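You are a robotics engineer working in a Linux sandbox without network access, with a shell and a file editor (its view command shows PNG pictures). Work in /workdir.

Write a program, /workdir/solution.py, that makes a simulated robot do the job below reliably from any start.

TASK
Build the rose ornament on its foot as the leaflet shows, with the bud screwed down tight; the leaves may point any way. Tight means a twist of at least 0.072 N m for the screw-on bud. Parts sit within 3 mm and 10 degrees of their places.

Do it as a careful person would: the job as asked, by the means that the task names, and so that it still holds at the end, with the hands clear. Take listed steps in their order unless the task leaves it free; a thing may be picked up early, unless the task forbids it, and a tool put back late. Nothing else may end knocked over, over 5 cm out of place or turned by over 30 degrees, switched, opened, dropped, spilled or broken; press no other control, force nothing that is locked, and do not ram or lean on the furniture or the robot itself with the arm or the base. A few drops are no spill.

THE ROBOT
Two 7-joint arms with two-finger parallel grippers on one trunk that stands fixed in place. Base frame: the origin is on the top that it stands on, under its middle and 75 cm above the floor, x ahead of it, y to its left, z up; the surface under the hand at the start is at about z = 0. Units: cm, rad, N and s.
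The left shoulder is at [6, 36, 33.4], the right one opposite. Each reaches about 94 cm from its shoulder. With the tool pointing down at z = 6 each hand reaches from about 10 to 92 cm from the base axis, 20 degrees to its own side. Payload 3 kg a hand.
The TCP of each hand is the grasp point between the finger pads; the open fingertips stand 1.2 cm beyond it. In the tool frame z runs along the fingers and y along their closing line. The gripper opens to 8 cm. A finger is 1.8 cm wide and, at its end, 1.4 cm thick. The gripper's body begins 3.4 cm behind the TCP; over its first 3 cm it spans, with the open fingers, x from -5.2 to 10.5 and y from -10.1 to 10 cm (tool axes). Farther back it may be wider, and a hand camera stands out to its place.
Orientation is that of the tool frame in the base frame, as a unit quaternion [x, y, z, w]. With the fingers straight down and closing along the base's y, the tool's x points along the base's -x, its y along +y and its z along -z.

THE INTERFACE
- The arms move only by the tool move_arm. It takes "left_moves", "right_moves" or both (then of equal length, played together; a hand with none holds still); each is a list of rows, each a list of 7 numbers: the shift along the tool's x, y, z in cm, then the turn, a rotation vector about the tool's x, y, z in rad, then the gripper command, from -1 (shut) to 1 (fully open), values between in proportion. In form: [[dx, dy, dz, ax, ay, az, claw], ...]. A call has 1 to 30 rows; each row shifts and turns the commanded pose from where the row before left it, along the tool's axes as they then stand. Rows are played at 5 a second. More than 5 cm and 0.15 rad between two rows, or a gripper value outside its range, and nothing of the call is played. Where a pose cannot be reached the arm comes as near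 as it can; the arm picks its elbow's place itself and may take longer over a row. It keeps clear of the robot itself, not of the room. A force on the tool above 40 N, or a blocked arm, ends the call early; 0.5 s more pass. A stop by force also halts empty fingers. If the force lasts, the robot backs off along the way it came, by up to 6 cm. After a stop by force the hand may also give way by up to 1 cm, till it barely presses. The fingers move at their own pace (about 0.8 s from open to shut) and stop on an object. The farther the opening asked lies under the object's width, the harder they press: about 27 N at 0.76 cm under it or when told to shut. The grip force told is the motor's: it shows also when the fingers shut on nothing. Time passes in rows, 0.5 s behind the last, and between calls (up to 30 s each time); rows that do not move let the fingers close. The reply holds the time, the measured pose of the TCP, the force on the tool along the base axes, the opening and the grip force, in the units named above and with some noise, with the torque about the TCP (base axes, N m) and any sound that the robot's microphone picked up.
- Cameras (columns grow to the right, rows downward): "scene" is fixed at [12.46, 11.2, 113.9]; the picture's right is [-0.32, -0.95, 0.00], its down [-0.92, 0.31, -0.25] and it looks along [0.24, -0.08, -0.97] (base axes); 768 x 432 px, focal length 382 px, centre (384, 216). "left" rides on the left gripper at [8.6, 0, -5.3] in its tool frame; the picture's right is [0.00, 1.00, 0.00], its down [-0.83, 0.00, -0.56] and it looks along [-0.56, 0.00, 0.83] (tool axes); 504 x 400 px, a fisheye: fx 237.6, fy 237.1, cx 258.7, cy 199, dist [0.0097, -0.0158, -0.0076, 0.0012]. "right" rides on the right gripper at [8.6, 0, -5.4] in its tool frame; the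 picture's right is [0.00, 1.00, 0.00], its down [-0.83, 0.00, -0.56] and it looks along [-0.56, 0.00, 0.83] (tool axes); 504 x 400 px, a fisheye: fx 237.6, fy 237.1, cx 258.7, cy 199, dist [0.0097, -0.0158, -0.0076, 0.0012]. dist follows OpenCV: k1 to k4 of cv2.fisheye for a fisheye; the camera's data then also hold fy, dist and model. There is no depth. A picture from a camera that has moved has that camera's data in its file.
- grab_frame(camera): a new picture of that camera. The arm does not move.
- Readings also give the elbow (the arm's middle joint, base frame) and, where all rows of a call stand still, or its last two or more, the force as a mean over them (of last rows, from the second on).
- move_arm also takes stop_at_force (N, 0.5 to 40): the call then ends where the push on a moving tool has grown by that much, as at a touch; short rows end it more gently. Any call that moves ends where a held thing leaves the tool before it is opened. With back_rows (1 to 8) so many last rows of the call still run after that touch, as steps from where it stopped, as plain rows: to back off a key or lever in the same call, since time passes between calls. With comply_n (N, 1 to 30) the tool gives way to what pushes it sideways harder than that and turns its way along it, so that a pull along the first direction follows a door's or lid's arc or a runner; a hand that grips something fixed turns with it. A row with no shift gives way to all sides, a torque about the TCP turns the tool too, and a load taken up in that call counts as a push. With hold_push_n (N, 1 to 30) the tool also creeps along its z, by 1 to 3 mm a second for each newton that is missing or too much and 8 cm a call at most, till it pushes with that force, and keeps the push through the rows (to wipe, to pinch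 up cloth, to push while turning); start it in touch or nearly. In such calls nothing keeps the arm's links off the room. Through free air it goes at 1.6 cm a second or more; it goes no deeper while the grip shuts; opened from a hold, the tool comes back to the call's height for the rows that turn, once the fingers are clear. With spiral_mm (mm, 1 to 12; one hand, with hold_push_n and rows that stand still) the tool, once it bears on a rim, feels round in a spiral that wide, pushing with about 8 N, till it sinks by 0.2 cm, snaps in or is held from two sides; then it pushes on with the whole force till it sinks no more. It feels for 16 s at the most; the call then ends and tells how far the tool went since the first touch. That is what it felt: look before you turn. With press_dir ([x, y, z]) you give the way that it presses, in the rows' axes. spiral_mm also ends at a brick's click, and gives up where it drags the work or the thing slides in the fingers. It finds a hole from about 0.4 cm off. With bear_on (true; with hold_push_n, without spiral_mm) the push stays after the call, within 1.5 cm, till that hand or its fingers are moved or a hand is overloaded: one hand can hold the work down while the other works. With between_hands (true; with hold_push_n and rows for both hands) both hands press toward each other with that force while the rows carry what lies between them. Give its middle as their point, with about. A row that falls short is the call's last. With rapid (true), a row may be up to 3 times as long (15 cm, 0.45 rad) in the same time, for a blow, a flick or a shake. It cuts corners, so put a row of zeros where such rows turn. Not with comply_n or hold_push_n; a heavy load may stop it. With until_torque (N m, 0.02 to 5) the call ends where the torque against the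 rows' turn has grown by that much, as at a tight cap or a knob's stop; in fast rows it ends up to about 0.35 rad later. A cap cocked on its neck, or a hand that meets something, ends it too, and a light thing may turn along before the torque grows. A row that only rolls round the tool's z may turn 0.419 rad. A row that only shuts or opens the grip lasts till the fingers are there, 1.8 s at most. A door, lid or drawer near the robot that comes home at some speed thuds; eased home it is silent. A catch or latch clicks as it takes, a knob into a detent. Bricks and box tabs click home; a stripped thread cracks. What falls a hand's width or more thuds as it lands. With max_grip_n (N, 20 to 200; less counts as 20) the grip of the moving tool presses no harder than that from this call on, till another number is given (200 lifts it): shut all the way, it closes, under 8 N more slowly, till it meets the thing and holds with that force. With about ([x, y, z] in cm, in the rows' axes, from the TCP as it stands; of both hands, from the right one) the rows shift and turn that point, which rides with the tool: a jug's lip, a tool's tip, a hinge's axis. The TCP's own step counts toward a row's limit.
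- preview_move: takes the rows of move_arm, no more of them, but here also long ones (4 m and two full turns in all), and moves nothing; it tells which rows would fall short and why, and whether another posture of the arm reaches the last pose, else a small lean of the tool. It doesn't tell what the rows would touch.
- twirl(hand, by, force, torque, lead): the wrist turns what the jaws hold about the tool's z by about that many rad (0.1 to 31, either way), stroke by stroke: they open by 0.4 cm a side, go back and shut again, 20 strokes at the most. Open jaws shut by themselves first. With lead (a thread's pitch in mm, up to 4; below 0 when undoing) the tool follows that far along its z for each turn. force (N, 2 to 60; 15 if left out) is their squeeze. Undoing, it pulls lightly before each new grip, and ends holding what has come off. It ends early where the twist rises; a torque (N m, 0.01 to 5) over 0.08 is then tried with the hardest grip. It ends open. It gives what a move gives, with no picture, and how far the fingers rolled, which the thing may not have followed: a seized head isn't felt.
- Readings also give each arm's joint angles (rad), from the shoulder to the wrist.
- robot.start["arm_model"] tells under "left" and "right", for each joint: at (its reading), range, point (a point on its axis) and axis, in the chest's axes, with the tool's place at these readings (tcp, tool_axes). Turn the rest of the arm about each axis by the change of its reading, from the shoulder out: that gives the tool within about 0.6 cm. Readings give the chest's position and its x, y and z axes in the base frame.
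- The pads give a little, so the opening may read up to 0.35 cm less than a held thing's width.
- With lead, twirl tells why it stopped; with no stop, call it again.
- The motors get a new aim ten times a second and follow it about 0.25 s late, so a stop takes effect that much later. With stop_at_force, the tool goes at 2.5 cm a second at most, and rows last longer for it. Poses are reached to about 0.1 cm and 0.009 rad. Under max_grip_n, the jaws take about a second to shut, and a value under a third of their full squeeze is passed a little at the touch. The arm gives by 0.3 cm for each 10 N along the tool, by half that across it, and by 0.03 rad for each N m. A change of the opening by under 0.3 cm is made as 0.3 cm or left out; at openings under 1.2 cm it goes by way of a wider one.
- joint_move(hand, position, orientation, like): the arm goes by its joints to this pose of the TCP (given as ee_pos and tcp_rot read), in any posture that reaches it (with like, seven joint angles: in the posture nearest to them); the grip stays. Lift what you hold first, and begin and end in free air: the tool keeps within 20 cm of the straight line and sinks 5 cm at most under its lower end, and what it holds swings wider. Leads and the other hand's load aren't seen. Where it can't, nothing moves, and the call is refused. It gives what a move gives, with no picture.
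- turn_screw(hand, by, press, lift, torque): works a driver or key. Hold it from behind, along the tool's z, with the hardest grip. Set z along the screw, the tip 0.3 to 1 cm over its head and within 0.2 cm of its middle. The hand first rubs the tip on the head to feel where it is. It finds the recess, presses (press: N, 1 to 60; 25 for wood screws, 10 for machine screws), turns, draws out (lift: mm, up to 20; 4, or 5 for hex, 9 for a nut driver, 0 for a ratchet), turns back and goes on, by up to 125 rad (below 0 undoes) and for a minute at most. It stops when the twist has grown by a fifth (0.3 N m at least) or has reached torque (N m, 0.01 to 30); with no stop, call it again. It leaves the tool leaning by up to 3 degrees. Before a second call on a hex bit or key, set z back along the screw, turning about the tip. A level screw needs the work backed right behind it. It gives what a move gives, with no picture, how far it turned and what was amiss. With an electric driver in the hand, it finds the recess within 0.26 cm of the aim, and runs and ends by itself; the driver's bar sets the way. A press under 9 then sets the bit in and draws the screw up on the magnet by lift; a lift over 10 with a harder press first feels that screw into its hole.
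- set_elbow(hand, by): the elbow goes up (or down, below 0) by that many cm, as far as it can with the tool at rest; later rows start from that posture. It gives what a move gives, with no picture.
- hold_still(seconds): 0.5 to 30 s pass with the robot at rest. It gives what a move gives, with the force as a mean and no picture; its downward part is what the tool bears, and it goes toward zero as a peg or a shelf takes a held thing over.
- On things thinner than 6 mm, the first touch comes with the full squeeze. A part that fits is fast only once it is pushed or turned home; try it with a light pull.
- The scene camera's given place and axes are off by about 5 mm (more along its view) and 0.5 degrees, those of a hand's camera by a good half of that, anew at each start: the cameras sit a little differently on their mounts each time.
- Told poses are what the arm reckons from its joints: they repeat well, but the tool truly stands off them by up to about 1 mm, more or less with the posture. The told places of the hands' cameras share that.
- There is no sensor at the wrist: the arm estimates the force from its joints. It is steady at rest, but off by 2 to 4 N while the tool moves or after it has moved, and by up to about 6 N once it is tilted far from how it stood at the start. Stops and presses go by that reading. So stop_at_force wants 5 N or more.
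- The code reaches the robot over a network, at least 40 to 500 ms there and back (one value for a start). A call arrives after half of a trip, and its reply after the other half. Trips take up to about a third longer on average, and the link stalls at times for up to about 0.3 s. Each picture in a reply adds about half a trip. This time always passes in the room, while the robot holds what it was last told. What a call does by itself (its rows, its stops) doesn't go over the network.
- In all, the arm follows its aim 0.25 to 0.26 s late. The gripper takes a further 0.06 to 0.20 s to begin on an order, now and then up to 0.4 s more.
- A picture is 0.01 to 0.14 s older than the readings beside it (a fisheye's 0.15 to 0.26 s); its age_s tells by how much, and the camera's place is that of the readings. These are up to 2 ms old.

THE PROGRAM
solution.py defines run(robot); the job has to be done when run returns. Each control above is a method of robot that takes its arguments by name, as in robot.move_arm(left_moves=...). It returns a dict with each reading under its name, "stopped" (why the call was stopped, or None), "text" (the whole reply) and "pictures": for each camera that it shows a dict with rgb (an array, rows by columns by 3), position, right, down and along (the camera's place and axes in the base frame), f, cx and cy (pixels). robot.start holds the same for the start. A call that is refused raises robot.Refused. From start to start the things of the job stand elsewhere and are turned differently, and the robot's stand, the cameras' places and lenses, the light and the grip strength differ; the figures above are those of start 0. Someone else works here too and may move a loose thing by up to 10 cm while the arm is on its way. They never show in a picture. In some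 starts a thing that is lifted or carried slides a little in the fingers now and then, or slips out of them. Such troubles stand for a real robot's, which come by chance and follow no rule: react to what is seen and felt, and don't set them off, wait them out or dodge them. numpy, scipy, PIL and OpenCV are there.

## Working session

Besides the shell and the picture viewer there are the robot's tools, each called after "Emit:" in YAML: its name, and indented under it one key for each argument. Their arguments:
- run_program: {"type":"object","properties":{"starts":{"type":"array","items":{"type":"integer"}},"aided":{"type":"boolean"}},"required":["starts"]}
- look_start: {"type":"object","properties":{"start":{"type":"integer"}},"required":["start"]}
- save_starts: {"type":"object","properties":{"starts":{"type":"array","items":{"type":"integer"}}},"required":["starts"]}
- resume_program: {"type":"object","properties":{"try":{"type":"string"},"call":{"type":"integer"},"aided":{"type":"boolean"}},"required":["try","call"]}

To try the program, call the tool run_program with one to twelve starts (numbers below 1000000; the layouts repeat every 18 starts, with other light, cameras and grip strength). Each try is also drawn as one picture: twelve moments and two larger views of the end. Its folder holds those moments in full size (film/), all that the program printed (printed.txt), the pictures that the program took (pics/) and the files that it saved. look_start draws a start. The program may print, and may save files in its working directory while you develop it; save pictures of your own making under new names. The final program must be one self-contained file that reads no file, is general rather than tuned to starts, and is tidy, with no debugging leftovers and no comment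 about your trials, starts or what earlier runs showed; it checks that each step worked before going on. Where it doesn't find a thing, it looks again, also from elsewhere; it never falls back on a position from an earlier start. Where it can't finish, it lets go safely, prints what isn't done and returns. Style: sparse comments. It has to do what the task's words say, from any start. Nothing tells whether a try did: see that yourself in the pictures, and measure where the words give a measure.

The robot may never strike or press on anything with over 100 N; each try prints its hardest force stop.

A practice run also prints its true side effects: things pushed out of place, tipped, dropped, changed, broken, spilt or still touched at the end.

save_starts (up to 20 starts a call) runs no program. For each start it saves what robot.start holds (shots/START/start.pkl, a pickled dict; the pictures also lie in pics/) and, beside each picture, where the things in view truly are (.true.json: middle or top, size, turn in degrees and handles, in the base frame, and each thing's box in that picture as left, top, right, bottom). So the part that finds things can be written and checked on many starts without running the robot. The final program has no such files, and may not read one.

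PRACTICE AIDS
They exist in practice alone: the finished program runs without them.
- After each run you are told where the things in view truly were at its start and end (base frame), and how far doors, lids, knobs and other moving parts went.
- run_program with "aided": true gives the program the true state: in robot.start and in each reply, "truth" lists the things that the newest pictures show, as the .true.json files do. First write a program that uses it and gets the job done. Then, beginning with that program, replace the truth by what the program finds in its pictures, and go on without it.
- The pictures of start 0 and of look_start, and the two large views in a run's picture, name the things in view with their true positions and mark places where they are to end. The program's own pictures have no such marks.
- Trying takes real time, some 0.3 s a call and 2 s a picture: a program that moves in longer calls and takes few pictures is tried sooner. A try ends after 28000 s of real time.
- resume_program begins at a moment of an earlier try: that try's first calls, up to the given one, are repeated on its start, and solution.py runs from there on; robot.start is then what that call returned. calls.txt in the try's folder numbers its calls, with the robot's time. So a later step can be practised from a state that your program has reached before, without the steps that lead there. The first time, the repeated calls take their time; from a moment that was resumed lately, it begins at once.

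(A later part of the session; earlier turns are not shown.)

```bash
cd /workdir; cat src/k_job.py
```

```text
Pick = namedtuple("Pick", "hand grasp posture lift")
# Where a hand can put back what it holds, and how far it opens to let go.
Hold = namedtuple("Hold", "origin opening")
NEAR, APART, CRAMPED = 3.5, 12, 4
# A bud that lies nearer than this to the stem would be hemmed in by the leaves and petals.
HEMMED = 17.5
# The bud runs free for this many radians; the rest is turned with the foot pressed down, or the foot would turn too.
THREAD = 36.5


class Job:
    """Builds the rose, part by part."""

    def __init__(self, robot):
        self.rig = Rig(robot)
        self.table = Table(self.rig)
        self.way_out = dict.fromkeys(HANDS, ())
        self.held = dict.fromkeys(HANDS)
        self.tried, self.put = [], {}
        self.early_shifts, self.tight = 0, False

    def go(self, hand, *way, **options):
        rig = self.rig
        if not rig.line(hand, *way, **options) and (rig.reading["stopped"] or not rig.line(hand, way[-1], **options)):
            raise Trouble("the %s hand did not get there: %s" % (hand, rig.reading["stopped"] or "it fell short"))

    def feel(self, hand, goal, step=0.3):
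        """Goes gently toward the goal until something is in the way. Returns how much was left to go."""
        left = gap(self.rig.tool(hand), goal)[0]
        for _ in range(4):
            self.rig.line(hand, goal, step=step, stop_at_force=6)
            before, left = left, gap(self.rig.tool(hand), goal)[0]
            if not self.rig.reading["stopped"] or left < 0.15 or before - left < 0.2:
                break
        return left

    def leave(self, hand):
        way, self.way_out[hand] = self.way_out[hand], ()
        if len(way):
            self.go(hand, *way)

    def placings(self, name, G, opening):
        """For each turn on the stem: the part's pose at height zero, and how far down the hand can take it."""
        table = self.table
        yaws = np.arange(5) * FIFTH if SHAPES[name].fold == 5 else np.arange(0, 360, 20) * DEG
        seats = np.array([table.foot @ pose(rot(yaw * Z)) for yaw in yaws])
        if name in WALLS and opening < 2:
            return seats, np.full(len(seats), min(SEAT[name] + 0.6, SHOULDER - 0.48))
        heights = np.array([19, 18, 16.8]) if name == "bud" else np.append(np.arange(18, SEAT[name] + 0.3, -0.6), SEAT[name] + 0.1)
        tools = np.array([at_height(seats, z) @ G for z in heights])
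        clear = (hand_gap(tools, opening, table.solids(name)) > 0.25) & (hand_bottom(tools, opening) > 2)
        count = np.logical_and.accumulate(clear, 0).sum(0)
        lowest = np.append(np.inf, heights)[count]
        good = lowest <= (heights[-1] if name == "bud" else SHOULDER - 1.2)
        return seats[good], lowest[good]

    def over(self, seats, G):
        """The tool's poses with the part just over the ornament, and a little off from there."""
        above = at_height(seats, self.table.top() + 1.5) @ G
        return above, shifted(backed(above, 4), 2.5 * Z)

    def plan_place(self, hand, name, G, placings):
        """The easiest of the placings: its cost, the posture to begin in, the part's pose and its lowest height."""
        rig, (seats, lowest) = self.rig, placings
        if not len(seats):
            return np.inf, None, None, None
        above, ready = self.over(seats, G)
        down = at_height(seats, lowest) @ G
        q, found = rig.arms[hand].postures(ready)
        passed, good = rig.follow(hand, q, [above, (above + down) / 2, down])
        cost = rig.effort(hand, q) + rig.arms[hand].strain(passed[:, -1]) + 0.05 * (lowest - SEAT[name])
        cost[~(found & good) | (rig.working_room(hand, passed[:, -1]) < 0.5)] = np.inf
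        i = cost.argmin()
        return cost[i], q[i], seats[i], lowest[i]

    def roomy(self, name, T, grasps, around):
        """Those of the grasps of the part at T that the hand has room for, each after its cost."""
        floor, lying = BOARD * (apply(T, SHAPES[name].points)[:, 2].min() > 0.5), abs(T[2, 2]) < 0.7
        for grasp in grasps:
            tool = T @ grasp.tool
            back = max(0, floor + 0.3 - hand_bottom(tool, grasp.opening)) / max(-tool[2, 2], 0.01)
            if tool[2, 2] > -0.45 or back > (0.75 if grasp.width > 1 else 0.3):
                continue
            tool = backed(tool, back)
            cost = crowding([backed(tool, by) for by in (0, NEAR / 2, NEAR)], grasp.opening, *around)
            if np.isfinite(cost):
                cost += grasp.cost + 0.5 * back + self.mistrust(tool) + abs(tool[2, 1]) * (grasp.width > 1) * lying
                yield cost, grasp._replace(tool=inv(T) @ tool)

    def mistrust(self, tool):
        return sum(2 for tried in self.tried if np.all(np.less(gap(tried, tool), (1.5, 0.3))))

    def lifts(self, T):
        """The ways up from a part, as shifts: straight, higher than the ornament, or away from an arm's base."""
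        up, high = (max(2, z - T[2, 3]) * Z for z in (11, self.table.top() + 4))
        if T[2, 3] > 6:
            return [high]
        away = min((T[:3, 3] - arm.shoulder for arm in self.rig.arms.values()), key=np.linalg.norm) * [1, 1, 0]
        asides = [rot(turn * Z) @ unit(away) for turn in (0, 0.9, -0.9) if np.linalg.norm(away) < 28]
        return [up, high] + [up + 9 * aside for aside in asides] + [up + 5 * Z + 4 * aside for aside in asides]

    def reachings(self, T, options, around):
        """Which arm can carry out each option: a cost, a grasp and three poses to pass. The easiest come first."""
        if not options:
            return []
        rig, picks = self.rig, {}
        near, tools, ends = np.swapaxes([way for _, _, way in options], 0, 1)
        for lift, hand in itertools.product(self.lifts(T), HANDS):
            arm, hover = rig.arms[hand], shifted(near, lift)
            q, found = arm.postures(hover)
            passed, good = rig.follow(hand, q, [(hover + near) / 2, near, tools, ends, shifted(ends, lift)])
            room = np.min([rig.working_room(hand, passed[:, k]) for k in (0, 2, 3)], 0)
            effort = rig.effort(hand, q) + arm.strain(passed[:, 2]) + 0.04 * np.linalg.norm(lift)
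            for i in np.flatnonzero(found & good & (room > 0.3) & np.isfinite(effort)):
                (cost, grasp, _), known = options[i], picks.get((hand, i), (np.inf,))
                if cost + effort[i] < known[0]:
                    way = np.array([shifted(P, share * lift) for P in (near[i], ends[i]) for share in (0.3, 0.65, 1)])
                    cost += effort[i] + 0.5 * crowding(way, grasp.opening, *around)
                    picks[hand, i] = min(known, (cost, Pick(hand, grasp, q[i], lift)), key=first)
        return sorted((pick for pick in picks.values() if np.isfinite(pick[0])), key=first)

    def pickings(self, name, T, grasps, most=None):
        """The ways to take the part at T, as (cost, pick); the easiest come first."""
        around = self.table.around(name, T)
        options = [(cost, grasp, [backed(T @ grasp.tool, NEAR), T @ grasp.tool, shifted(T @ grasp.tool, 1.5 * Z)])
                   for cost, grasp in itertools.islice(self.roomy(name, T, grasps, around), most)]
        return self.reachings(T, options, around)

    def fingertips(self, point, around):
        """Poses of the open hand with a fingertip at the point, each after its cost."""
        tools = shifted(touches(), point)
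        for tool in tools[hand_bottom(tools, 8) > BOARD + 0.3]:
            if np.isfinite(cost := crowding([tool], 8, *around)):
                yield cost + self.mistrust(tool), tool

    def plan_drag(self, name, T):
        """A fingertip's place, behind a part that lies or on one that stands; its kind is the shift to where there is room."""
        solids, clutter = around = self.table.around(name, T)
        cloud, middle, lying = apply(T, SHAPES[name].cloud), middle_of(name, T) * [1, 1, 0], abs(T[2, 2]) < 0.7
        others, floor, shifts = cKDTree(np.concatenate(around)[:, :2]), cloud[:, 2].min(), []
        for far, turn in itertools.product((4.5, 9)[:1 + (floor > 0.5)], range(0, 360, 20)):
            by = far * heading(turn * DEG)
            rooms = others.query((middle + np.linspace(0, 1, 8)[:, None] * by)[:, :2])[0]
            if rooms.min() > 1.5 and rooms[-1] > rooms[0] - 0.5:
                cost = min((cost for cost, _ in self.roomy(name, shifted(T, by), plain_grasps(name), around)), default=6)
                shifts.append((cost - 0.3 * rooms[-1] + 0.1 * far + 2 * lying * abs(unit(by) @ T[:3, 2]), by))
        # A fingertip may come twice as deep into the clutter's rim as a grasp.
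        around, options, tips = (solids, clutter[::2]), [], None
        for cost, by in sorted(shifts, key=first)[:6]:
            if lying:
                ahead, aside = ((cloud - middle) @ way for way in (unit(by), np.cross(Z, unit(by))))
                point, spared = middle + (ahead[abs(aside) < 1.2].min() - 0.8) * unit(by) + (max(floor, 0.4) + 0.9) * Z, cloud
            else:
                central = np.linalg.norm(cloud[:, :2] - middle[:2], axis=1) < 1.7
                point, spared = middle + cloud[central, 2].max() * Z, cloud[~central]
            if lying or tips is None:
                tips = list(itertools.islice(self.fingertips(point, (np.concatenate([solids, spared]), around[1])), 150))
            for room, tool in tips:
                way = np.array([shifted(tool, 3 * Z), tool, shifted(tool, by / 2), shifted(tool, by)])
                if np.isfinite(total := cost + room + crowding(way, 8, *around) + crowding(way[:1], 8, cloud, cloud[:0])):
                    options.append((total, Grasp(by, inv(T) @ tool, 8, 8, 0), way[[0, 1, 3]]))
        picks = self.reachings(T, options, around)
        if not picks:
            raise Trouble("there is no way to get at the %s" % name)
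        return picks[0][1]

    def plan_pick(self, name, T):
        """The easiest grasp with which the part can also be put on the stem, after its cost."""
        nominal = {grasp.kind: grasp for grasp in GRASPS[name]}
        placings, costs, best = {}, {}, (np.inf, None)
        picks = self.pickings(name, T, plain_grasps(name))
        for cost, pick in picks:
            if cost >= min(best[0], picks[0][0] + CRAMPED):
                break
            grasp = nominal[pick.grasp.kind]
            if grasp.kind not in placings:
                placings[grasp.kind] = self.placings(name, grasp.tool, grasp.opening)
            key = pick.hand, grasp.kind
            if key not in costs:
                costs[key] = self.plan_place(pick.hand, name, grasp.tool, placings[grasp.kind])[0]
            if cost + costs[key] < best[0]:
                best = cost + costs[key], pick
        return best

    def plan_shift(self, name, T):
        """A grasp, and the posture and pose in which it lays the part down where it is easy to take."""
        rig, table, shape = self.rig, self.table, SHAPES[name]
        picks = self.pickings(name, T, plain_grasps(name))
        if shape.fold == 0 and (not picks or picks[0][0] > CRAMPED):
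            picks += self.pickings(name, T, sweeps(name, T), 80)
        if not picks:
            return ()
        attitudes = [levelled(shape, T, 0)] + [np.eye(4)] * int(name != "bud" and T[2, 2] < 0.7)
        rests, worth = [], []
        for (cost, place), U, yaw in itertools.product(table.free_places(name), attitudes, range(0, 360, 45)):
            rests.append(pose(rot(yaw * DEG * Z), place) @ shifted(U, middle_of(name, U) * [-1, -1, 0]))
            worth.append(cost + self.plan_pick(name, rests[-1])[0])
        # A pose from which the part can't be put on is worth as much as it shortens the way to one from which it can.
        worth = [min(cost + (U is not V) * (5 + 3 * gap(U, V)[1]) for cost, V in zip(worth, rests)) for U in rests]
        points, best = np.concatenate([table.solids(name), table.clutter]), (np.inf,)
        for cost, pick in sorted(picks, key=first)[:24]:
            if cost + min(worth, default=np.inf) >= best[0]:
                break
            tools, opening = np.array(rests) @ inv(pick.grasp.sweep) @ pick.grasp.tool, pick.grasp.opening
            fall = np.maximum(0, 0.15 - hand_bottom(tools, opening))
            q, found = rig.arms[pick.hand].postures(at_height(tools, 15))
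            passed, good = rig.follow(pick.hand, q, [at_height(tools, 9), tools])
            good &= found & (fall < 0.6) & (hand_gap(tools, opening, points) > 1)
            good &= rig.working_room(pick.hand, passed[:, -1]) > 0.3
            total = np.where(good, cost + np.array(worth) + 3 * fall + rig.effort(pick.hand, q), np.inf)
            i = total.argmin()
            best = min(best, (total[i], pick, q[i], shifted(rests[i], fall[i] * Z)), key=first)
        return best[1:]

    def plan_handover(self, name, giver, G):
        """The giving arm's posture and the other hand's pick, for a meeting over a free part of the table."""
        rig, table, taker, rng = self.rig, self.table, other(giver), np.random.default_rng(0)
        points = apply(G, hand_points(rig.opening(giver) + 1.5))
        rooms = [hand_gap(np.array([grasp.tool, backed(grasp.tool, NEAR)]), grasp.opening, points).min() for grasp in GRASPS[name]]
        grasps = [(grasp.cost + 1 / room, grasp) for room, grasp in zip(rooms, GRASPS[name]) if room > 0.6]
        meetings = np.tile(np.eye(4), (12000, 1, 1))
        meetings[:, :3, :3] = Rotation.from_quat(rng.normal(size=(12000, 4))).as_matrix()
        meetings[:, :3, 3] = rng.uniform((32, -36, 16), (56, 36, 36), (12000, 3))
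        free = cKDTree([place[:2] for _, place in table.free_places(name)] + [self.held[giver].origin[:2, 3]])
        risks = 0.05 * meetings[:, 2, 3] + 0.15 * free.query(meetings[:, :2, 3])[0]

        def handy(hand, tools):
            return (tools[:, 2, 2] < 0.3) & (tools[:, 1, 2] * rig.arms[hand].side < 0)

        best = (np.inf,)
        for cost, grasp in sorted(grasps, key=first)[:10]:
            tried = np.flatnonzero(handy(giver, meetings @ G) & handy(taker, meetings @ grasp.tool))
            tried = tried[risks[tried].argsort()[:240]]
            if not len(tried):
                continue
            tools = meetings[tried] @ grasp.tool
            (giving, given), (q, found) = rig.arms[giver].postures(meetings[tried] @ G), rig.arms[taker].postures(backed(tools, APART))
            passed, good = rig.follow(taker, q, [backed(tools, APART / 2), tools])
            good &= given & found & (rig.clearance(taker, q, giving) > 0) & (rig.working_room(taker, passed[:, -1]) > 1)
            cost += self.plan_place(taker, name, grasp.tool, self.placings(name, grasp.tool, grasp.opening))[0]
            total = np.where(good, cost + risks[tried] + rig.effort(giver, giving) + rig.effort(taker, q), np.inf)
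            i = total.argmin()
            best = min(best, (total[i], giving[i], Pick(taker, grasp, q[i], None)), key=first)
        if not np.isfinite(best[0]):
            raise Trouble("the %s can't be passed to the other hand" % name)
        return best[1:]
< truncated lines 249-256 >
...> 0.5:
            self.tried.append(T @ grasp.tool)
            raise Trouble("something is in the way to the %s" % name)
        T = self.table.confirm(name, T, rig.look(hand), either_way)
        goal = T @ grasp.tool
        self.tried.append(goal)
        self.way_out[hand] = [backed(goal, NEAR), *self.way_out[hand]]
        self.go(hand, backed(goal, NEAR - 0.5))
        if self.feel(hand, goal) > 0.7:
            raise Trouble("the fingers can't get round the %s" % name)
        self.held[hand] = Hold(rig.tool(hand), grasp.opening)
        if abs(rig.jaws(hand, 0, max_grip_n=20) - grasp.width) > 0.6 or rig.reading["stopped"]:
            raise Trouble("the fingers missed the %s" % name)
        G = inv(T @ grasp.sweep) @ rig.tool(hand)
        rig.load[hand] = apply(inv(G), cloud[::1 + len(cloud) // 60])
        return G

    def take(self, name, T, pick, either_way=False):
        """Grips the part and lifts it. Returns the tool's pose in the part's axes."""
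        rig, table, hand = self.rig, self.table, pick.hand
        rig.use(hand)
        G, tool = self.grip(name, T, pick, either_way), rig.tool(hand)
        del table.loose[name]
        table.refresh()
        away = table.from_stem(name, T)
        far = np.linalg.norm(away)
        lifted = shifted(tool, 1.5 * Z + max(0, 7.5 + SHAPES[name].radius - far) * (far > 3) * unit(away))
        self.way_out[hand] = [shifted(lifted, pick.lift)]
        self.go(hand, shifted(tool, 1.5 * Z), lifted, step=0.5)
        self.go(hand, self.way_out[hand].pop(), step=2)
        return self.in_hand(hand, name, G, rig.look(hand))

    def hand_over(self, name, giver, G):
        """Passes a part that is held by its underside to the other hand. Returns that hand's pick and how it holds it."""
        rig = self.rig
        q, pick = self.plan_handover(name, giver, G)
        rig.travel(giver, q)
        G = self.in_hand(giver, name, G, rig.look(giver))
        G = self.grip(name, rig.tool(giver) @ inv(G), pick)
        origin = pose(frame(-Z, Y), self.held[giver].origin[:3, 3])
        origin[2, 3] -= apply(origin, rig.load[pick.hand])[:, 2].min()
        self.held[pick.hand] = Hold(origin, pick.grasp.opening)
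        self.way_out = {giver: [backed(rig.tool(giver), APART)], pick.hand: ()}
        self.let_go(giver)
        self.leave(giver)
        rig.use(pick.hand)
        return pick, self.in_hand(pick.hand, name, G, rig.look(pick.hand))

    def in_hand(self, hand, name, G, view):
        """How the part now sits in the hand."""
        score, T = between_fingers(SHAPES[name], view.tool @ inv(G), view)
        if score < 0.55:
            raise Trouble("the %s does not sit in the hand as it should" % name)
        return inv(T) @ view.tool

    def let_go(self, hand, opening=None):
        self.rig.jaws(hand, opening or self.held[hand].opening)
        self.held[hand] = self.rig.load[hand] = None

    def set_down(self, hand, goal):
        """Lowers what is held to where the tool's goal has it rest, lets go and draws back."""
        self.way_out[hand] = [self.rig.tool(hand)]
        self.go(hand, shifted(goal, 2.5 * Z), step=1.5)
        self.feel(hand, goal)
        tool = self.rig.tool(hand)
        self.way_out[hand] = [backed(tool, NEAR), at_height(backed(tool, NEAR), 16)]
        self.let_go(hand)
        self.leave(hand)
        return tool

    def drag(self, name, T):
        """Draws or pushes a part that can't be gripped out of its corner, with a fingertip."""
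        rig, (hand, touch, posture, lift) = self.rig, self.plan_drag(name, T)
        tool, by, standing = T @ touch.tool, touch.kind, abs(T[2, 2]) > 0.7
        self.tried.append(tool)
        rig.use(hand)
        rig.travel(hand, posture)
        rig.jaws(hand, 8)
        self.way_out[hand] = [shifted(tool, 3 * Z), rig.tool(hand)]
        if self.feel(hand, shifted(tool, 3 * Z), 0.5) > 0.5 or self.feel(hand, shifted(tool, -0.8 * standing * Z), 0.2) > 1.5:
            raise Trouble("the fingertip does not get to the %s" % name)
        tool = rig.tool(hand)
        rig.line(hand, shifted(tool, by), step=0.4, stop_at_force=15)
        self.way_out[hand] = [shifted(rig.tool(hand), 3 * Z), shifted(rig.tool(hand), lift)]
        self.table.loose[name] = [(0, shifted(T, (rig.tool(hand) - tool)[:3, 3] * [1, 1, 0]))]
        self.table.refresh()
        self.leave(hand)

    def shift(self, name, T):
        """Lays the part down elsewhere."""
        if not (plan := self.plan_shift(name, T)):
            return self.drag(name, T)
        pick, q, rest = plan
        G = self.take(name, T, pick, either_way=True)
        self.rig.travel(pick.hand, q)
        G = self.in_hand(pick.hand, name, G, self.rig.look(pick.hand))
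        self.table.loose[name] = [(0, self.set_down(pick.hand, rest @ G) @ inv(G))]
        self.table.refresh()

    def sight(self, hand, name, G):
        """Looks at the held part and at the foot, from aside if the one hides the other. Returns how the part is held."""
        rig, table, ready = self.rig, self.table, self.rig.tool(hand)
        aside = 6 * unit(np.cross(Z, (ready @ rig.camera[hand])[:3, 3] - table.on_axis(0)))
        tools = np.array([ready, shifted(ready, 2 * Z + aside), shifted(ready, 2 * Z - aside)])
        for k, q in enumerate(rig.follow(hand, np.tile(rig.joints(hand), (3, 1)), [tools])[0][:, 0]):
            if k == 0 or rig.reach(hand, q):
                view = rig.look(hand)
                G = self.in_hand(hand, name, G, view)
                with suppress(Trouble):
                    table.track_foot(view, [(SHAPES[name], view.tool @ inv(G))])
                    return G
        raise Trouble("the foot has been moved")

    def put_on(self, name, pick, G):
        """Threads the held part on the stem and lets it go."""
        rig, table, hand = self.rig, self.table, pick.hand
        cost, q, seat, lowest = self.plan_place(hand, name, G, self.placings(name, G, pick.grasp.opening))
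        if not np.isfinite(cost):
            raise Trouble("the %s can't be put on as it is held" % name)
        turn = inv(table.foot) @ seat
        self.put[name] = at_height(turn, SEAT[name])
        rig.travel(hand, q)
        G = self.sight(hand, name, G)
        above, ready = self.over(table.foot @ turn, G)
        self.way_out[hand] = [above, ready]
        self.go(hand, ready, above, step=1.5)
        self.thread(hand, name, turn, G, lowest)
        if name in WALLS:
            # A finger that opened between two cups' petals would wedge there.
            self.go(hand, shifted(rig.tool(hand), 0.25 * Z))
        out = backed(rig.tool(hand), 4.0 * (pick.grasp.width < 1))
        self.way_out[hand] = [out, at_height(out, max(ready[2, 3], table.top() + 10))]
        self.let_go(hand, 1.4 if name in WALLS else None)
        self.leave(hand)

    def thread(self, hand, name, turn, G, lowest):
        """Lowers the part on the stem, feeling for the stem's end and then for its flats."""
        rig, table = self.rig, self.table
        at_top = [pose(None, aside) for aside in (spiral(0.1, 30) if name == "bud" else spiral(0.2, 12))]
        at_shoulder = [pose(None, aside) for aside in spiral(0.055, 36)]
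        if SHAPES[name].fold == 5:
            at_shoulder = [pose(None, aside) for aside in spiral(0.1, 20)]
            at_shoulder[8:8] = [pose(rot(sign * angle * DEG * Z)) for angle in (7, 14, 21, 28, 35) for sign in (1, -1)]
        through = STEM_TOP - 0.25 if name == "bud" else max(lowest + 0.25, SHOULDER - 0.8)
        foot = centre = table.foot
        start, deepest = STEM_TOP + 0.4, (np.inf, foot)
        while True:
            self.go(hand, at_height(foot @ turn, start) @ G, step=0.5)
            self.feel(hand, at_height(foot @ turn, lowest) @ G, 0.25)
            reached = (rig.tool(hand) @ inv(G))[2, 3]
            if reached < through:
                table.foot = foot
                return
            on_top = reached > STEM_TOP - 0.25
            if not on_top and start > STEM_TOP:
                centre, start = foot, SHOULDER + 0.9
            deepest = min(deepest, (reached, pose(centre[:3, :3], foot[:3, 3])), key=first)
            tries = at_top if on_top else at_shoulder
            if not tries:
                raise Trouble("the %s does not go on the stem" % name)
            change = tries.pop(0)
            foot = (centre if change[:3, 3].any() else deepest[1]) @ change
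            self.go(hand, at_height(rig.tool(hand) @ inv(G), max(start, reached + 0.3)) @ G, step=0.5)
            G = self.in_hand(hand, name, G, rig.look(hand))

    def add(self, name):
        table = self.table
        if name in self.put:
            elsewhere = dict(table.loose)
            if table.on_stem(name, table.foot @ self.put[name]):
                return
            table.loose = elsewhere | table.loose
        T = table.inspect(name)
        pick = self.plan_pick(name, T)[1]
        if pick:
            G = self.take(name, T, pick)
        elif T[2, 2] < -0.5 and (picks := self.pickings(name, T, plain_grasps(name))):
            pick = picks[0][1]
            pick, G = self.hand_over(name, pick.hand, self.take(name, T, pick))
        else:
            return table.survey() if table.surveyed != set(table.loose) else self.shift(name, T)
        self.put_on(name, pick, G)
        if not table.on_stem(name, table.foot @ self.put[name]):
            raise Trouble("the %s is not in its place" % name)

    def screw(self):
        """Screws the bud down from above, then tightens it while pressing the foot to the table."""
        rig, table = self.rig, self.table
        grip = table.on_axis(table.built["bud"][2, 3] + 5.0)
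        tools = np.array([pose(rot(yaw * DEG * Z) @ DOWN, grip) for yaw in range(0, 360, 20)])
        options = []
        for hand in HANDS:
            q, found = rig.arms[hand].postures(backed(tools, 6))
            middle = (rig.arms[hand].low[6] + rig.arms[hand].high[6]) / 2
            cost = np.where(found, rig.effort(hand, q) + 0.5 * (q[:, 6] - middle) ** 2, np.inf)
            options += [(c, hand, posture, tool) for c, posture, tool in zip(cost, q, tools)]
        cost, hand, q, tool = min(options, key=first)
        if not np.isfinite(cost):
            raise Trouble("no hand gets over the bud")
        rig.use(hand)
        rig.travel(hand, q)
        rig.jaws(hand, 5)
        table.track_foot(rig.look(hand))
        tool[:2, 3] = table.foot[:2, 3]
        self.go(hand, backed(tool, 4))
        self.way_out[hand] = [backed(tool, 8)]
        if self.feel(hand, tool) > 0.4:
            raise Trouble("the fingers can't get round the bud")
        rolled = 0
        for _ in range(7):
            rig.reading = rig.robot.twirl(hand=hand, by=min(14, THREAD - rolled), force=15, torque=0.06, lead=1.4)
            if rig.reading["stopped"] or (rolled := rolled + rig.reading["fingers rolled"]) > THREAD - 0.5:
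                break
        self.way_out[hand] = [backed(rig.tool(hand), 8)]
        rig.jaws(hand, 4.8)
        rig.roll(hand, q[6])
        tool = pose(frame(-Z, rig.tool(hand)[:3, 1]), table.on_axis(SEAT["bud"] + 5.1))
        self.way_out[hand] = [backed(tool, 8)]
        tight = self.tighten(hand, tool)
        self.leave(hand)
        table.measure_foot()
        del table.built["bud"]
        if not (table.on_stem("bud", table.foot @ self.put["bud"]) and table.built["bud"][2, 3] < SEAT["bud"] + 0.25 and tight):
            raise Trouble("the bud is not screwed down")
        self.tight = True

    def tighten(self, hand, tool):
        """Turns the bud in short strokes while pressing the foot down. True once the whole ornament has turned along,
        by more than the cups' play: under that press this takes several times the twist that counts as tight."""
        rig, yaws = self.rig, []
        for _ in range(20):
            self.go(hand, tool, step=1.0)
            yaws.append(self.table.yaw_shown(rig.look(hand)))
            turned = wrap(np.array(yaws) - yaws[-1], FIFTH) / DEG
            if len(yaws) > 2 and turned[:2].min() > 7 and turned[-2] > 2:
                return True
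            if abs(rig.jaws(hand, 0, max_grip_n=45) - 3.0) < 0.5:
                rig.play(hand, [[0] * 6 + [-1]] * 8 + [[0, 0, 0, 0, 0, 0.04, -1]] * 6, hold_push_n=10)
            rig.jaws(hand, 4.8)
        return False

    def recover(self):
        """Puts back what is held and takes the hands out of the work."""
        rig = self.rig
        rig.pause()
        for hand in HANDS:
            if self.held[hand] and (rig.opening(hand) < 0.12 or rig.load[hand] is None):
                self.let_go(hand)
            self.leave(hand)
        for hand, hold in self.held.items():
            if hold:
                rig.use(hand)
                hover = at_height(hold.origin, max(16, hold.origin[2, 3] + 9))
                if max(gap(at_height(rig.tool(hand), hover[2, 3]), hover)) > 0.5:
                    rig.travel(hand, rig.arms[hand].postures([hover])[0][0])
                self.set_down(hand, hold.origin)

    def step(self, name):
        """The next thing to do, with the named part next in turn."""
        bud = self.table.loose.get("bud")
        hemmed = bud and np.linalg.norm(self.table.from_stem("bud", bud[0][1])) < HEMMED
        if name is None:
            self.screw()
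        elif name != "bud" and hemmed and self.early_shifts < 3:
            self.early_shifts += 1
            self.shift("bud", self.table.inspect("bud"))
        else:
            self.add(name)

    def run(self):
        rig, table = self.rig, self.table
        for hand in HANDS:
            rig.line(hand, at_height(rig.tool(hand), 42))
        steps, known = Counter(), False
        while not self.tight:
            name = next((name for name in SEAT if name not in table.built), None)
            steps[name] += 1
            if steps[name] > 10:
                return self.give_up()
            try:
                if not known:
                    self.recover()
                    table.survey()
                    known = True
                self.step(name)
            except (Trouble, rig.robot.Refused) as trouble:
                print("Trouble:", trouble)
                known = False
        self.withdraw()
        print("The rose is built and its bud is tight.")

    def withdraw(self):
        for hand in HANDS:
            with suppress(Trouble):
                self.rig.use(hand)

    def give_up(self):
        with suppress(Trouble):
            self.recover()
        for hand in filter(self.held.get, HANDS):
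            self.feel(hand, at_height(self.rig.tool(hand), 1.5), 0.5)
            self.let_go(hand)
            self.rig.line(hand, shifted(self.rig.tool(hand), 12 * Z))
        self.withdraw()
        missing = [name for name in SEAT if name not in self.table.built]
        print("Not done: " + "".join("the %s is not on the stem, " % name for name in missing) + "the bud is not tight.")


def run(robot):
    Job(robot).run()
```

```bash
cd /workdir; cat src/j_table.py; sed -n 246,258p src/k_job.py
```

```text
# Where the left camera surveys from and what it looks at; the right one mirrors that.
LOOKOUTS = np.array([[[40, 8, 40], [36, 16, 0]], [[28, 14, 42], [32, 24, 0]], [[42, 40, 40], [36, 32, 0]],
                     [[32, 56, 44], [32, 48, 0]]], float)


class Table:
    """What is known of the table, and the ways of looking at it."""

    def __init__(self, rig):
        self.rig = rig
        self.foot, self.built, self.loose, self.refuted = None, {}, {}, []
        self.clutter = lattice((14, 80), (-78, 78), (22, 23), 2).reshape(-1, 3)
        self.uneven, self.surveys, self.surveyed, self.bud_axis = None, 0, set(), np.zeros(3)
        self.refresh()

    def ornament(self):
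        if self.foot is None:
            return []
        parts = [(SHAPES[name], self.foot @ offset) for name, offset in self.built.items()]
        return [(SHAPES["foot"], self.foot), (SHAPES["stem"], self.foot)] + parts

    def bodies(self, without=None):
        return self.ornament() + [(SHAPES[name], ways[0][1]) for name, ways in self.loose.items() if name != without]

    def points(self, without=None):
        return np.concatenate([np.zeros((0, 3))] + [apply(T, shape.cloud) for shape, T in self.bodies(without)])

    def solids(self, without):
        """Points on the other parts, and on the bounds within which the robot lets no hand come."""
        bound = (PEDESTAL - 0.1) * np.array([heading(a) for a in np.arange(-1.6, 1.6, 0.08)]) + np.arange(1, 24)[:, None, None] * Z
        bounds = [bound.reshape(-1, 3) + arm.shoulder * [1, 1, 0] for arm in self.rig.arms.values()]
        return np.concatenate([self.points(without)[::2], *bounds])

    def around(self, name, T):
        """The solids and the clutter near a part."""
        return [points[np.linalg.norm(points - T[:3, 3], axis=1) < 42] for points in (self.solids(name), self.clutter)]

    def refresh(self):
        self.rig.obstacles = cKDTree(np.concatenate([self.clutter, self.points()]))

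    def on_axis(self, z):
        return self.foot[:3, 3] * [1, 1, 0] + z * Z

    def top(self):
        return max(apply(T, shape.points)[:, 2].max() for shape, T in self.ornament())

    def from_stem(self, name, T):
        return (middle_of(name, T) - self.foot[:3, 3]) * [1, 1, 0]

    def free_places(self, without):
        """A few places on the table with room round them, well away from the foot, each after its cost."""
        places = lattice((32, 56), (-44, 45), (0, 1), 2).reshape(-1, 3)
        room = cKDTree(np.concatenate([self.clutter, self.points(without)])[:, :2]).query(places[:, :2])[0]
        plain = cKDTree(self.uneven[:, :2]).query(places[:, :2])[0]
        worth = np.minimum(room, 14) + 2 * np.minimum(plain, 6) - 0.1 * np.abs(places[:, 0] - 42)
        cramped = (room < SHAPES[without].radius + 1.5) | (plain < 3.5)
        worth[cramped | (np.linalg.norm(places - self.on_axis(0), axis=1) < 22)] = 0
        chosen = []
        while worth.max() > 0 and len(chosen) < 3:
            place = places[worth.argmax()]
            chosen.append((0.25 * (26 - worth.max()), place))
            worth[np.linalg.norm(places - place, axis=1) < 12] = 0
        return chosen

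    def survey(self):
        """Looks over the whole table with both hands, from a little elsewhere each time."""
        rig, views = self.rig, []
        wander = 6 * heading(2.4 * self.surveys) * (self.surveys > 0)
        for hand in HANDS:
            rig.use(hand)
            rig.jaws(hand, 8)
            own = []
            for eye, target in (LOOKOUTS + wander) * [1, rig.arms[hand].side, 1]:
                q, found = rig.arms[hand].postures([rig.aim(hand, target, eye, X)])
                if found[0] and rig.clearance(hand, q)[0] > 0 and rig.reach(hand, q[0]):
                    own.append(rig.look(hand))
            if rig.table_tint[hand] is None:
                own.append(rig.view(hand, rig.robot.start))
                rig.calibrate(hand, own)
            views += own
        self.surveys += 1
        survey = Survey(views)
        self.find_foot(survey)
        wanted = [name for name in SEAT if name not in self.built]
        self.loose = survey.find(wanted, self.ornament(), self.refuted)
        self.surveyed = set(self.loose)
        clutter = survey.clutter(self.points()[::3])
        bases = np.array([arm.shoulder[:2] for arm in rig.arms.values()])
        self.clutter = clutter[np.linalg.norm(clutter[:, None, :2] - bases, axis=-1).min(1) > 11]
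        self.uneven = survey.uneven()
        self.refresh()
        self.measure_foot()

    def fit_ornament(self, T, views, reaches, spread=SLIDING, hiding=()):
        riders = [(SHAPES[name], offset) for name, offset in self.built.items() if name != "leaf collar"]
        if "leaf collar" in self.built:
            hiding = [*hiding, (SHAPES["leaf collar"], T @ self.built["leaf collar"])]
        return fit(SHAPES["foot"], T, views, reaches, spread, hiding, [(SHAPES["stem"], np.eye(4))] + riders)

    def turnings(self, T, count=6):
        """The ornament's pose with the turns that its sepals and petals could tell apart."""
        yaws = wrap(np.arange(count) * FIFTH / count, FIFTH)
        return [T @ pose(rot(yaw * Z)) for yaw in yaws] if "sepal star" in self.built else [T]

    def yaw_shown(self, view):
        fits = [self.fit_ornament(T, [view], (7, 4, 3, 2), FLAT) for T in self.turnings(self.foot, 12)]
        return yaw_of(max(fits, key=itemgetter(1))[0])

    def find_foot(self, survey):
        starts = [pose(None, T[:3, 3] * [1, 1, 0]) for _, _, T in survey.guesses("foot")]
        if self.foot is not None:
            starts = [self.foot] + [pose(self.foot[:3, :3], T[:3, 3]) for T in starts]
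        fits = [self.fit_ornament(U, survey.nearest_views(T[:3, 3]), (5, 3, 2)) for T in starts for U in self.turnings(T)]
        T, score = max(fits, key=itemgetter(1), default=(None, 0))
        if score < 0.45:
            raise Trouble("the foot is not to be seen")
        self.foot = T

    def measure_foot(self):
        """The stem's place and turn, from three sides."""
        views = []
        for _ in range(3):
            views.append(self.glance(self.on_axis(15.5), (15, 19, 24), (32, 45), apart=views))
        T, score = self.fit_ornament(self.foot, views, (10, 6, 3, 2))
        if "sepal star" in self.built:
            T, score = max((self.fit_ornament(U, views, (6, 3, 2), FLAT) for U in self.turnings(T)), key=itemgetter(1))
        else:
            bare = SEAT[next(name for name in SEAT if name not in self.built)] + 1.5
            turn = wrap(stem_yaw(views, T[:3, 3] * [1, 1, 0], max(bare, 7)) - yaw_of(T), FIFTH)
            T, score = self.fit_ornament(T @ pose(rot(turn * Z)), views, (3, 2, 2))
        if score < 0.38:
            raise Trouble("the foot is not where it was seen")
        self.foot = pose(rot(yaw_of(T) * Z), T[:3, 3] * [1, 1, 0])
        self.refresh()

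    def foot_shift(self, view, hiding=()):
        """How far the view shows the ornament off its place, or None if it is not about there."""
        T, score = self.fit_ornament(self.foot, [view], (7, 4, 3, 2), hiding=hiding)
        shift = (T[:3, 3] - self.foot[:3, 3]) * [1, 1, 0]
        return shift if score > 0.45 and np.linalg.norm(shift) < 0.8 else None

    def track_foot(self, view, hiding=()):
        shift = self.foot_shift(view, hiding)
        if shift is None:
            raise Trouble("the foot has been moved")
        self.foot = shifted(self.foot, shift * np.interp(np.linalg.norm(shift), (0.35, 0.55), (0.3, 0.8)))

    def lookout(self, target, distances, elevations, apart, bearing):
        """The best place for a camera: its cost, the hand and the posture."""
        rig = self.rig
        ways = list(itertools.product(distances, elevations, np.arange(0, 360, 20) * DEG, (1, -1)))
        eyes = np.array([target + d * (math.cos(e * DEG) * heading(a) + math.sin(e * DEG) * Z) for d, e, a, _ in ways])
        far, _, side, upright = np.array(ways).T
        cost = 0.12 * (far - far.min()) + 0.5 * (upright < 0)
        cost += 0.15 * np.maximum(0, self.top() + 5 - eyes[:, 2]) * (np.linalg.norm(eyes - self.on_axis(18), axis=1) < 25)
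        for view in apart:
            taken = math.atan2(*(view.eye - target)[1::-1])
            cost += 3 * np.maximum(0, 1.5 - np.abs(wrap(side - taken)))
        if bearing is not None:
            cost += 3 * wrap(side - bearing) ** 2
        sight = target + unit(eyes - target)[:, None] * np.arange(7, 15)[:, None]
        cost += 4 * (rig.obstacles.query(sight, distance_upper_bound=3)[0].min(1) < 1.5)
        options = []
        for hand in HANDS:
            q, found = rig.arms[hand].postures([rig.aim(hand, target, eye, up * Z) for eye, up in zip(eyes, upright)])
            total = np.where(found, cost + rig.effort(hand, q, 1.2) + 0.4 * rig.resting(hand), np.inf)
            options.append((total.min(), hand, q[total.argmin()]))
        return min(options, key=first)

    def glance(self, target, distances, elevations, apart=(), bearing=None):
        """A close view of the target: from another side than the given views, or from near the given bearing."""
        for ways in [(distances, elevations)] * 2 + [((20, 26, 34), (35, 50, 65, 80))] * 3:
            cost, hand, q = self.lookout(target, *ways, apart, bearing)
            if np.isfinite(cost):
                self.rig.use(hand)
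                if self.rig.reach(hand, q):
                    return self.rig.look(hand)
        raise Trouble("there is no place to look from")

    def inspect(self, name):
        """A loose part's pose, from two close views. A round one that lies has its x pointing up."""
        for _ in range(2):
            if name not in self.loose:
                self.survey()
        if name not in self.loose:
            raise Trouble("the %s is not to be seen" % name)
        T = self.loose[name][0][1]
        target, views = middle_of(name, T), []
        self.refuted.append((name, target))
        for end in (1, -1):
            if name == "bud" and abs(T[2, 2]) < 0.7:
                views.append(self.glance(target, (19, 23, 27), (38, 48), bearing=math.atan2(end * T[1, 2], end * T[0, 2])))
            else:
                views.append(self.glance(target, (18, 23), (52, 68), apart=views))
        hiding = self.bodies(without=name)
        fits = [(odd, *best_rest(name, T, views, (10, 6, 3, 2, 2), hiding)) for odd, T in self.loose[name]]
        _, score, T = max(fits, key=lambda entry: entry[1] - entry[0] / 2)
        if score < 0.6:
            del self.loose[name]
            raise Trouble("the %s is not where it was seen" % name)
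        self.refuted.pop()
        if name == "bud" and right_way(T, views) + 0.03 * T[:3, 2] @ self.bud_axis < 0:
            T = fit(SHAPES[name], end_for_end(T), views, (5, 3, 2, 2), RESTING, hiding)[0]
        if SHAPES[name].fold == 0 and abs(T[2, 2]) < 0.7:
            T = pose(frame(T[:3, 2], np.cross(T[:3, 2], Z)), T[:3, 3])
        self.loose[name] = [(0, T)]
        self.refresh()
        return T

    def confirm(self, name, T, view, either_way):
        """A part's pose, from the view of the hand that is about to take it."""
        hiding = self.bodies(without=name)
        U, score = fit(SHAPES[name], T, [view], (8, 5, 3, 2, 2), RESTING, hiding)
        if score < 0.5 or gap(T, U)[0] > 0.7:
            raise Trouble("the %s has been moved" % name)
        if name == "bud":
            self.bud_axis = -U[:3, 2] * (not either_way and right_way(U, [view]) < 0)
            if self.bud_axis.any():
                raise Trouble("the bud lies the other way round")
        return U

    def on_stem(self, name, T):
        """Looks for a part that was let go on the stem at T. It counts as built if it is down, else as loose."""
        shape, offset, views = SHAPES[name], inv(self.foot) @ T, []
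        yaws = (0, -20, 20, -45, 45, 90) if name == "leaf collar" else (0,)
        seats = (SEAT[name], STUD) if name == "bud" else (SEAT[name],)
        self.loose[name] = [(0, T)]
        self.refresh()
        for heights in (seats, seats, np.arange(SEAT[name], STEM_TOP + 0.5, 0.7)):
            views.append(self.glance(middle_of(name, T), (20, 24, 28), (30, 42), apart=views))
            if (shift := self.foot_shift(views[-1], [(shape, T)])) is not None:
                views[-1].T = shifted(views[-1].T, -shift)
            starts = [at_height(self.foot @ offset @ pose(rot(yaw * DEG * Z)), z) for yaw in yaws for z in heights]
            U, score = max((fit(shape, start, views, (8, 5, 3, 2, 2), THREADED, self.ornament()) for start in starts),
                           key=itemgetter(1))
            if score > 0.6 and seats[0] - 0.25 < U[2, 3] < seats[-1] + 0.25:
                self.built[name] = at_height(inv(self.foot) @ U, np.clip(U[2, 3], seats[0], seats[-1]))
                break
        self.loose[name] = [(0, U)]
        if name in self.built or score < 0.6:
            del self.loose[name]
        self.refresh()
        return name in self.built
        if not np.isfinite(best[0]):
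            raise Trouble("the %s can't be passed to the other hand" % name)
        return best[1:]

    def grip(self, name, T, pick, either_way=False):
        """Closes the fingers on the part. Returns the tool's pose in the part's axes."""
        rig, hand, grasp, cloud = self.rig, pick.hand, pick.grasp, SHAPES[name].cloud
        rig.travel(hand, pick.posture)
        rig.jaws(hand, grasp.opening)
        self.way_out[hand] = [rig.tool(hand)]
        if self.feel(hand, backed(T @ grasp.tool, NEAR), 0.5) > 0.5:
            self.tried.append(T @ grasp.tool)
            raise Trouble("something is in the way to the %s" % name)
```

```bash
cd /workdir; sed -n 50,70p runs/048_start156/log.txt | cut -c1-250; ls runs/048_start156 runs/048_start156/film; cat x_dev.py
```

```text
  call 173 move_arm play<line<feel<thread [22.82  0.38 15.9 ] F[2.3, 0.1, 1.5] M[0.03, 0.11, 0.13] w4.63 stopped in row 16 (right hand): the force on the tool changed by as much as was asked; the commanded pose now  []
  call 174 move_arm play<line<feel<thread [22.81  0.38 15.87] F[2.0, 0.3, 0.5] M[-0.03, 0.2, 0.09] w4.63 stopped in row 3 (right hand): the force on the tool changed by as much as was asked; the commanded pose now l []
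   fit#31 fit_ornament<foot_shift foot v[34] 0.77 moved 0.14/0.0 err [ 0.02  0.14 -0.  ] tilt 0/0 dyaw 1
   fit#32 on_stem<add sepal star v[34] 0.05 moved 0.01/1.2 err [-0.12 -0.4  -4.01] tilt 0/12 dyaw -0
   fit#33 fit_ornament<foot_shift foot v[35] 0.82 moved 0.10/0.0 err [-0.11  0.04  0.  ] tilt 0/0 dyaw 1
   fit#34 on_stem<add sepal star v[34, 35] 0.10 moved 0.30/8.9 err [-0.12 -0.4  -3.71] tilt 0/12 dyaw -8
   fit#35 fit_ornament<foot_shift foot v[36] 0.73 moved 0.15/0.0 err [0.1  0.09 0.  ] tilt 0/0 dyaw 1
   fit#36 on_stem<add sepal star v[34, 35, 36] 0.09 moved 0.05/7.9 err [-0.12 -0.42 -3.96] tilt 0/12 dyaw -7
   fit#37 on_stem<add sepal star v[34, 35, 36] 0.09 moved 0.06/9.2 err [-0.11 -0.41 -3.37] tilt 0/12 dyaw -8
   fit#38 on_stem<add sepal star v[34, 35, 36] 0.09 moved 0.54/2.5 err [-0.12 -0.42 -2.07] tilt 0/12 dyaw -2
   fit#39 on_stem<add sepal star v[34, 35, 36] 0.10 moved 0.32/5.2 err [-0.12 -0.38 -1.59] tilt 0/12 dyaw 6
   fit#40 on_stem<add sepal star v[34, 35, 36] 0.07 moved 0.29/3.1 err [-0.12 -0.41 -0.92] tilt 0/12 dyaw -2
   fit#41 on_stem<add sepal star v[34, 35, 36] 0.21 moved 0.38/5.1 err [-0.15 -0.39 -0.13] tilt 1/12 dyaw 6
   fit#42 on_stem<add sepal star v[34, 35, 36] 0.28 moved 0.10/1.3 err [-0.15 -0.38  0.09] tilt 0/12 dyaw 2
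   fit#43 on_stem<add sepal star v[34, 35, 36] 0.16 moved 0.55/2.7 err [-0.14 -0.4   0.34] tilt 0/12 dyaw -2
   fit#44 on_stem<add sepal star v[34, 35, 36] 0.06 moved 0.21/0.3 err [-0.1  -0.4   1.79] tilt 0/12 dyaw 1
   fit#45 on_stem<add sepal star v[34, 35, 36] 0.06 moved 0.46/0.4 err [-0.1  -0.4   1.83] tilt 0/12 dyaw 1
Trouble: the sepal star is not in its place
recover []  t=0 call 187 cpu 41
survey []  t=333 call 188 cpu 41
   fit#46 fit_ornament<find_foot foot v[41, 37, 42, 38] 0.69 moved 0.06/0.0 err [-0.07 -0.03  0.  ] tilt 0/0 dyaw 1
runs/048_start156:
calls.txt
dev.pkl
film
film.png
log.txt
pics
printed.txt
solution.py
states.pkl

runs/048_start156/film:
00_0s.png
01_61s.png
02_98s.png
03_160s.png
04_259s.png
05_406s.png
06_563s.png
07_776s.png
08_961s.png
09_1189s.png
10_1405s.png
11_1726s.png


# ---- development harness (not part of the solution) ----
import sys, time, pickle, traceback
np.set_printoptions(precision=2, suppress=True, linewidth=220)
TRUE = {'ornament foot':'foot','long stem sleeve':'long sleeve','leaf collar':'leaf collar','short stem sleeve':'short sleeve','sepal star':'sepal star','large petal cup':'large cup','medium petal cup':'medium cup','small petal cup':'small cup','screw-on bud':'bud'}
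DEV = dict(views=[], truth={}, fits=[], clock=0)
_run = run
def _callers(n=2, skip=2):
    f = sys._getframe(skip); out = []
    while f and len(out) < n:
        if not f.f_code.co_name.startswith(('<', '_')): out.append(f.f_code.co_name)
        f = f.f_back
    return '<'.join(out)
def _name(shape): return next(n for n, s in SHAPES.items() if s is shape)
def _err(name, T):
    t = DEV['truth'].get(name)
    if t is None: return ''
    sh = SHAPES[name]; c = middle_of(name, T)
    if name == 'foot': c = T[:3, 3] + 8.7 * Z
    c0 = np.array(t['centre'], float)
    if sh.fold == 5:
        R = rot(t['yaw'] * DEG * Z); p = apply(T, sh.points) @ R; c = R @ ((p.min(0) + p.max(0)) / 2) if t['tilt'] < 3 else c
    s = 'err %s tilt %.0f/%s' % (c - c0, math.degrees(angle_between(T[:3, 2], Z)), t['tilt'])
    if sh.fold == 5 or name == 'foot': s += ' dyaw %.0f' % wrap(math.degrees(math.atan2(T[1, 0], T[0, 0])) - t['yaw'] - 18, 72)
    return s
def _wrap_fit(fn, score_first):
    def g(shape, T, views, *a, **k):
        r = fn(shape, T, views, *a, **k)
        U, sc = r[::-1] if score_first else r
        who = _callers(3)
        if not who.startswith('judged') and 'find<' not in who and not who.endswith('find'):
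            name = _name(shape)
            ids = [next((i for i, v in enumerate(DEV['views']) if v['view'] is w), -1) for w in views]
            DEV['fits'].append((who, name, U, ids, sc))
            d = gap(T, U)
            print('   fit#%d %s %s v%s %.2f moved %.2f/%.1f %s' % (len(DEV['fits']) - 1, who.rsplit('<', 1)[0], name, ids, sc, d[0], math.degrees(d[1]), _err(name, U)))
        return r
    return g
fit = _wrap_fit(fit, False); settle = _wrap_fit(settle, True)
class Spy:
    def __init__(s, robot): s._r = robot; s.start = robot.start; s.Refused = robot.Refused; s.n = 0
    def __getattr__(s, k):
        f = getattr(s._r, k)
        def g(**a):
            s.n += 1
            try: r = f(**a)
            except s.Refused as e:
                print('  REFUSED', k, _callers(4), e, a.get('hand'), np.array(a.get('like', 0)), np.array(a.get('position', 0))); raise
            DEV['clock'] = r.get('clock', 0); DEV['calls'] = s.n
            if k == 'grab_frame' or r.get('truth'):
                for t in r.get('truth') or []:
                    if t['name'] in TRUE: DEV['truth'][TRUE[t['name']]] = t
            h = s.h = a.get('hand') or ('left' if 'left_moves' in a else 'right' if 'right_moves' in a else getattr(s, 'h', 'left'))
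            extra = [l for l in r['text'].split('\n') if l and not l.startswith(('clock', 'left_', 'right_', 'chest', 'stopped', 'strokes', 'stops so far', 'left joints allow', 'right joints allow')) and k != 'grab_frame' and not (l.startswith('hardest') and l in DEV.setdefault('seen', set()))]
            DEV.setdefault('seen', set()).update(extra)
            if r.get('stopped') or extra or _callers(1) in ('tighten',) or 'drag' in _callers(4) or 'hand_over' in _callers(6) or (k == 'move_arm' and 'max_grip_n' in a) or 'until_torque' in a:
                print('  call %d %s %s %s F%s M%s w%s %s %s' % (s.n, k, _callers(4), np.array(r.get(h + '_ee_pos', 0)), r.get(h + '_wrist_force'), r.get(h + '_moment'), r.get(h + '_grip_width'), (r.get('stopped') or '')[:110], extra))
            return r
        return g
_look = Rig.look
def look(self, hand):
    v = _look(self, hand); DEV['views'].append(dict(view=v, hand=hand, who=_callers(3), truth=dict(DEV['truth'])))
    for d in DEV['views'][:-16]: d['view'].smooth = d['view']._masks = None
    return v
Rig.look = look
def _trace(cls, name, show=lambda r: ''):
    f = getattr(cls, name)
    def g(self, *a, **k):
        print('%s %s  t=%.0f call %s cpu %.0f' % (name, [x for x in a if isinstance(x, str)], DEV['clock'], DEV.get('calls'), time.process_time()))
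        r = f(self, *a, **k)
        if show(r): print('  ->', show(r))
        return r
    g.__name__ = '_' + name; g.__code__ = g.__code__.replace(co_name='_g')
    setattr(cls, name, g)
_trace(Job, 'add'); _trace(Job, 'shift'); _trace(Job, 'plan_shift', lambda p: p and '%s %s rest %s axis %s' % (p[0].hand, p[0].grasp.kind, p[2][:3, 3], p[2][:3, 2])); _trace(Job, 'screw'); _trace(Job, 'recover'); _trace(Table, 'survey')
_trace(Job, 'thread'); _trace(Job, 'plan_handover', lambda p: 'q %s taker %s %s' % (p[0], p[1].grasp.kind, p[1].posture)); _trace(Job, 'plan_drag', lambda p: '%s by %s lift %s q %s' % (p.hand, p.grasp.kind, p.lift, p.posture))
_take = Job.take
def take(self, name, T, p, **k):
    print('take %s: %s kind %s sweep %.1f/%.2f lift %s q %s' % (name, p.hand, p.grasp.kind, *gap(p.grasp.sweep, np.eye(4)), p.lift, p.posture)); return _take(self, name, T, p, **k)
take.__code__ = take.__code__.replace(co_name='_t'); Job.take = take
_ys = Table.yaw_shown
def ys(self, view):
    t0 = time.process_time(); n = len(DEV['fits']); out = sys.stdout; sys.stdout = open('/dev/null', 'w'); y = _ys(self, view); sys.stdout = out
    sc = sorted((f[4] for f in DEV['fits'][n:]), reverse=True); del DEV['fits'][n:]; tr = DEV['truth']
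    if 'bud' in tr and 'foot' in tr: print('  YAW %.1f true foot %s cup %s rel %s scores %s cpu %.1f' % (wrap(math.degrees(y) - 18, 72), wrap(tr['foot']['yaw'], 72), wrap(tr['large cup']['yaw'], 72), (tr['bud']['yaw'] - tr['foot']['yaw']) % 360, np.array(sc), time.process_time() - t0))
    return y
Table.yaw_shown = ys
_recover = Job.recover
DEV['states'] = []
def _rec(self):
    DEV['states'].append(pickle.dumps(dict(table={k: v for k, v in self.table.__dict__.items() if k != 'rig'}, reading={k: v for k, v in self.rig.reading.items() if k.startswith(HANDS)}, failed=self.tried, put=self.put, held={h: x and tuple(x) for h, x in self.held.items()}, load=self.rig.load, camera=self.rig.camera, tint=self.rig.table_tint, calls=DEV.get('calls'))))
    if len(DEV['states']) > MAXT + 1: raise RuntimeError('too many troubles')
    return _recover(self)
Job.recover = _rec
MAXT = 7
def run(robot):
    sys.stdout = open('log.txt', 'w', buffering=1)
    try:
        _run(Spy(robot))
    except Exception:
        traceback.print_exc(file=sys.stdout)
    print('END t=%.0f cpu %.0f' % (DEV['clock'], time.process_time()), {n: (t['centre'], t['yaw'], t['tilt'], t['foot_top_z'][0]) for n, t in DEV['truth'].items()})
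    V = [dict(d, view={k: x for k, x in d['view'].__dict__.items() if k not in ('smooth', '_masks')}) for d in DEV['views']]
    pickle.dump((V, DEV['fits']), open('dev.pkl', 'wb')); pickle.dump(DEV['states'], open('states.pkl', 'wb'))
```

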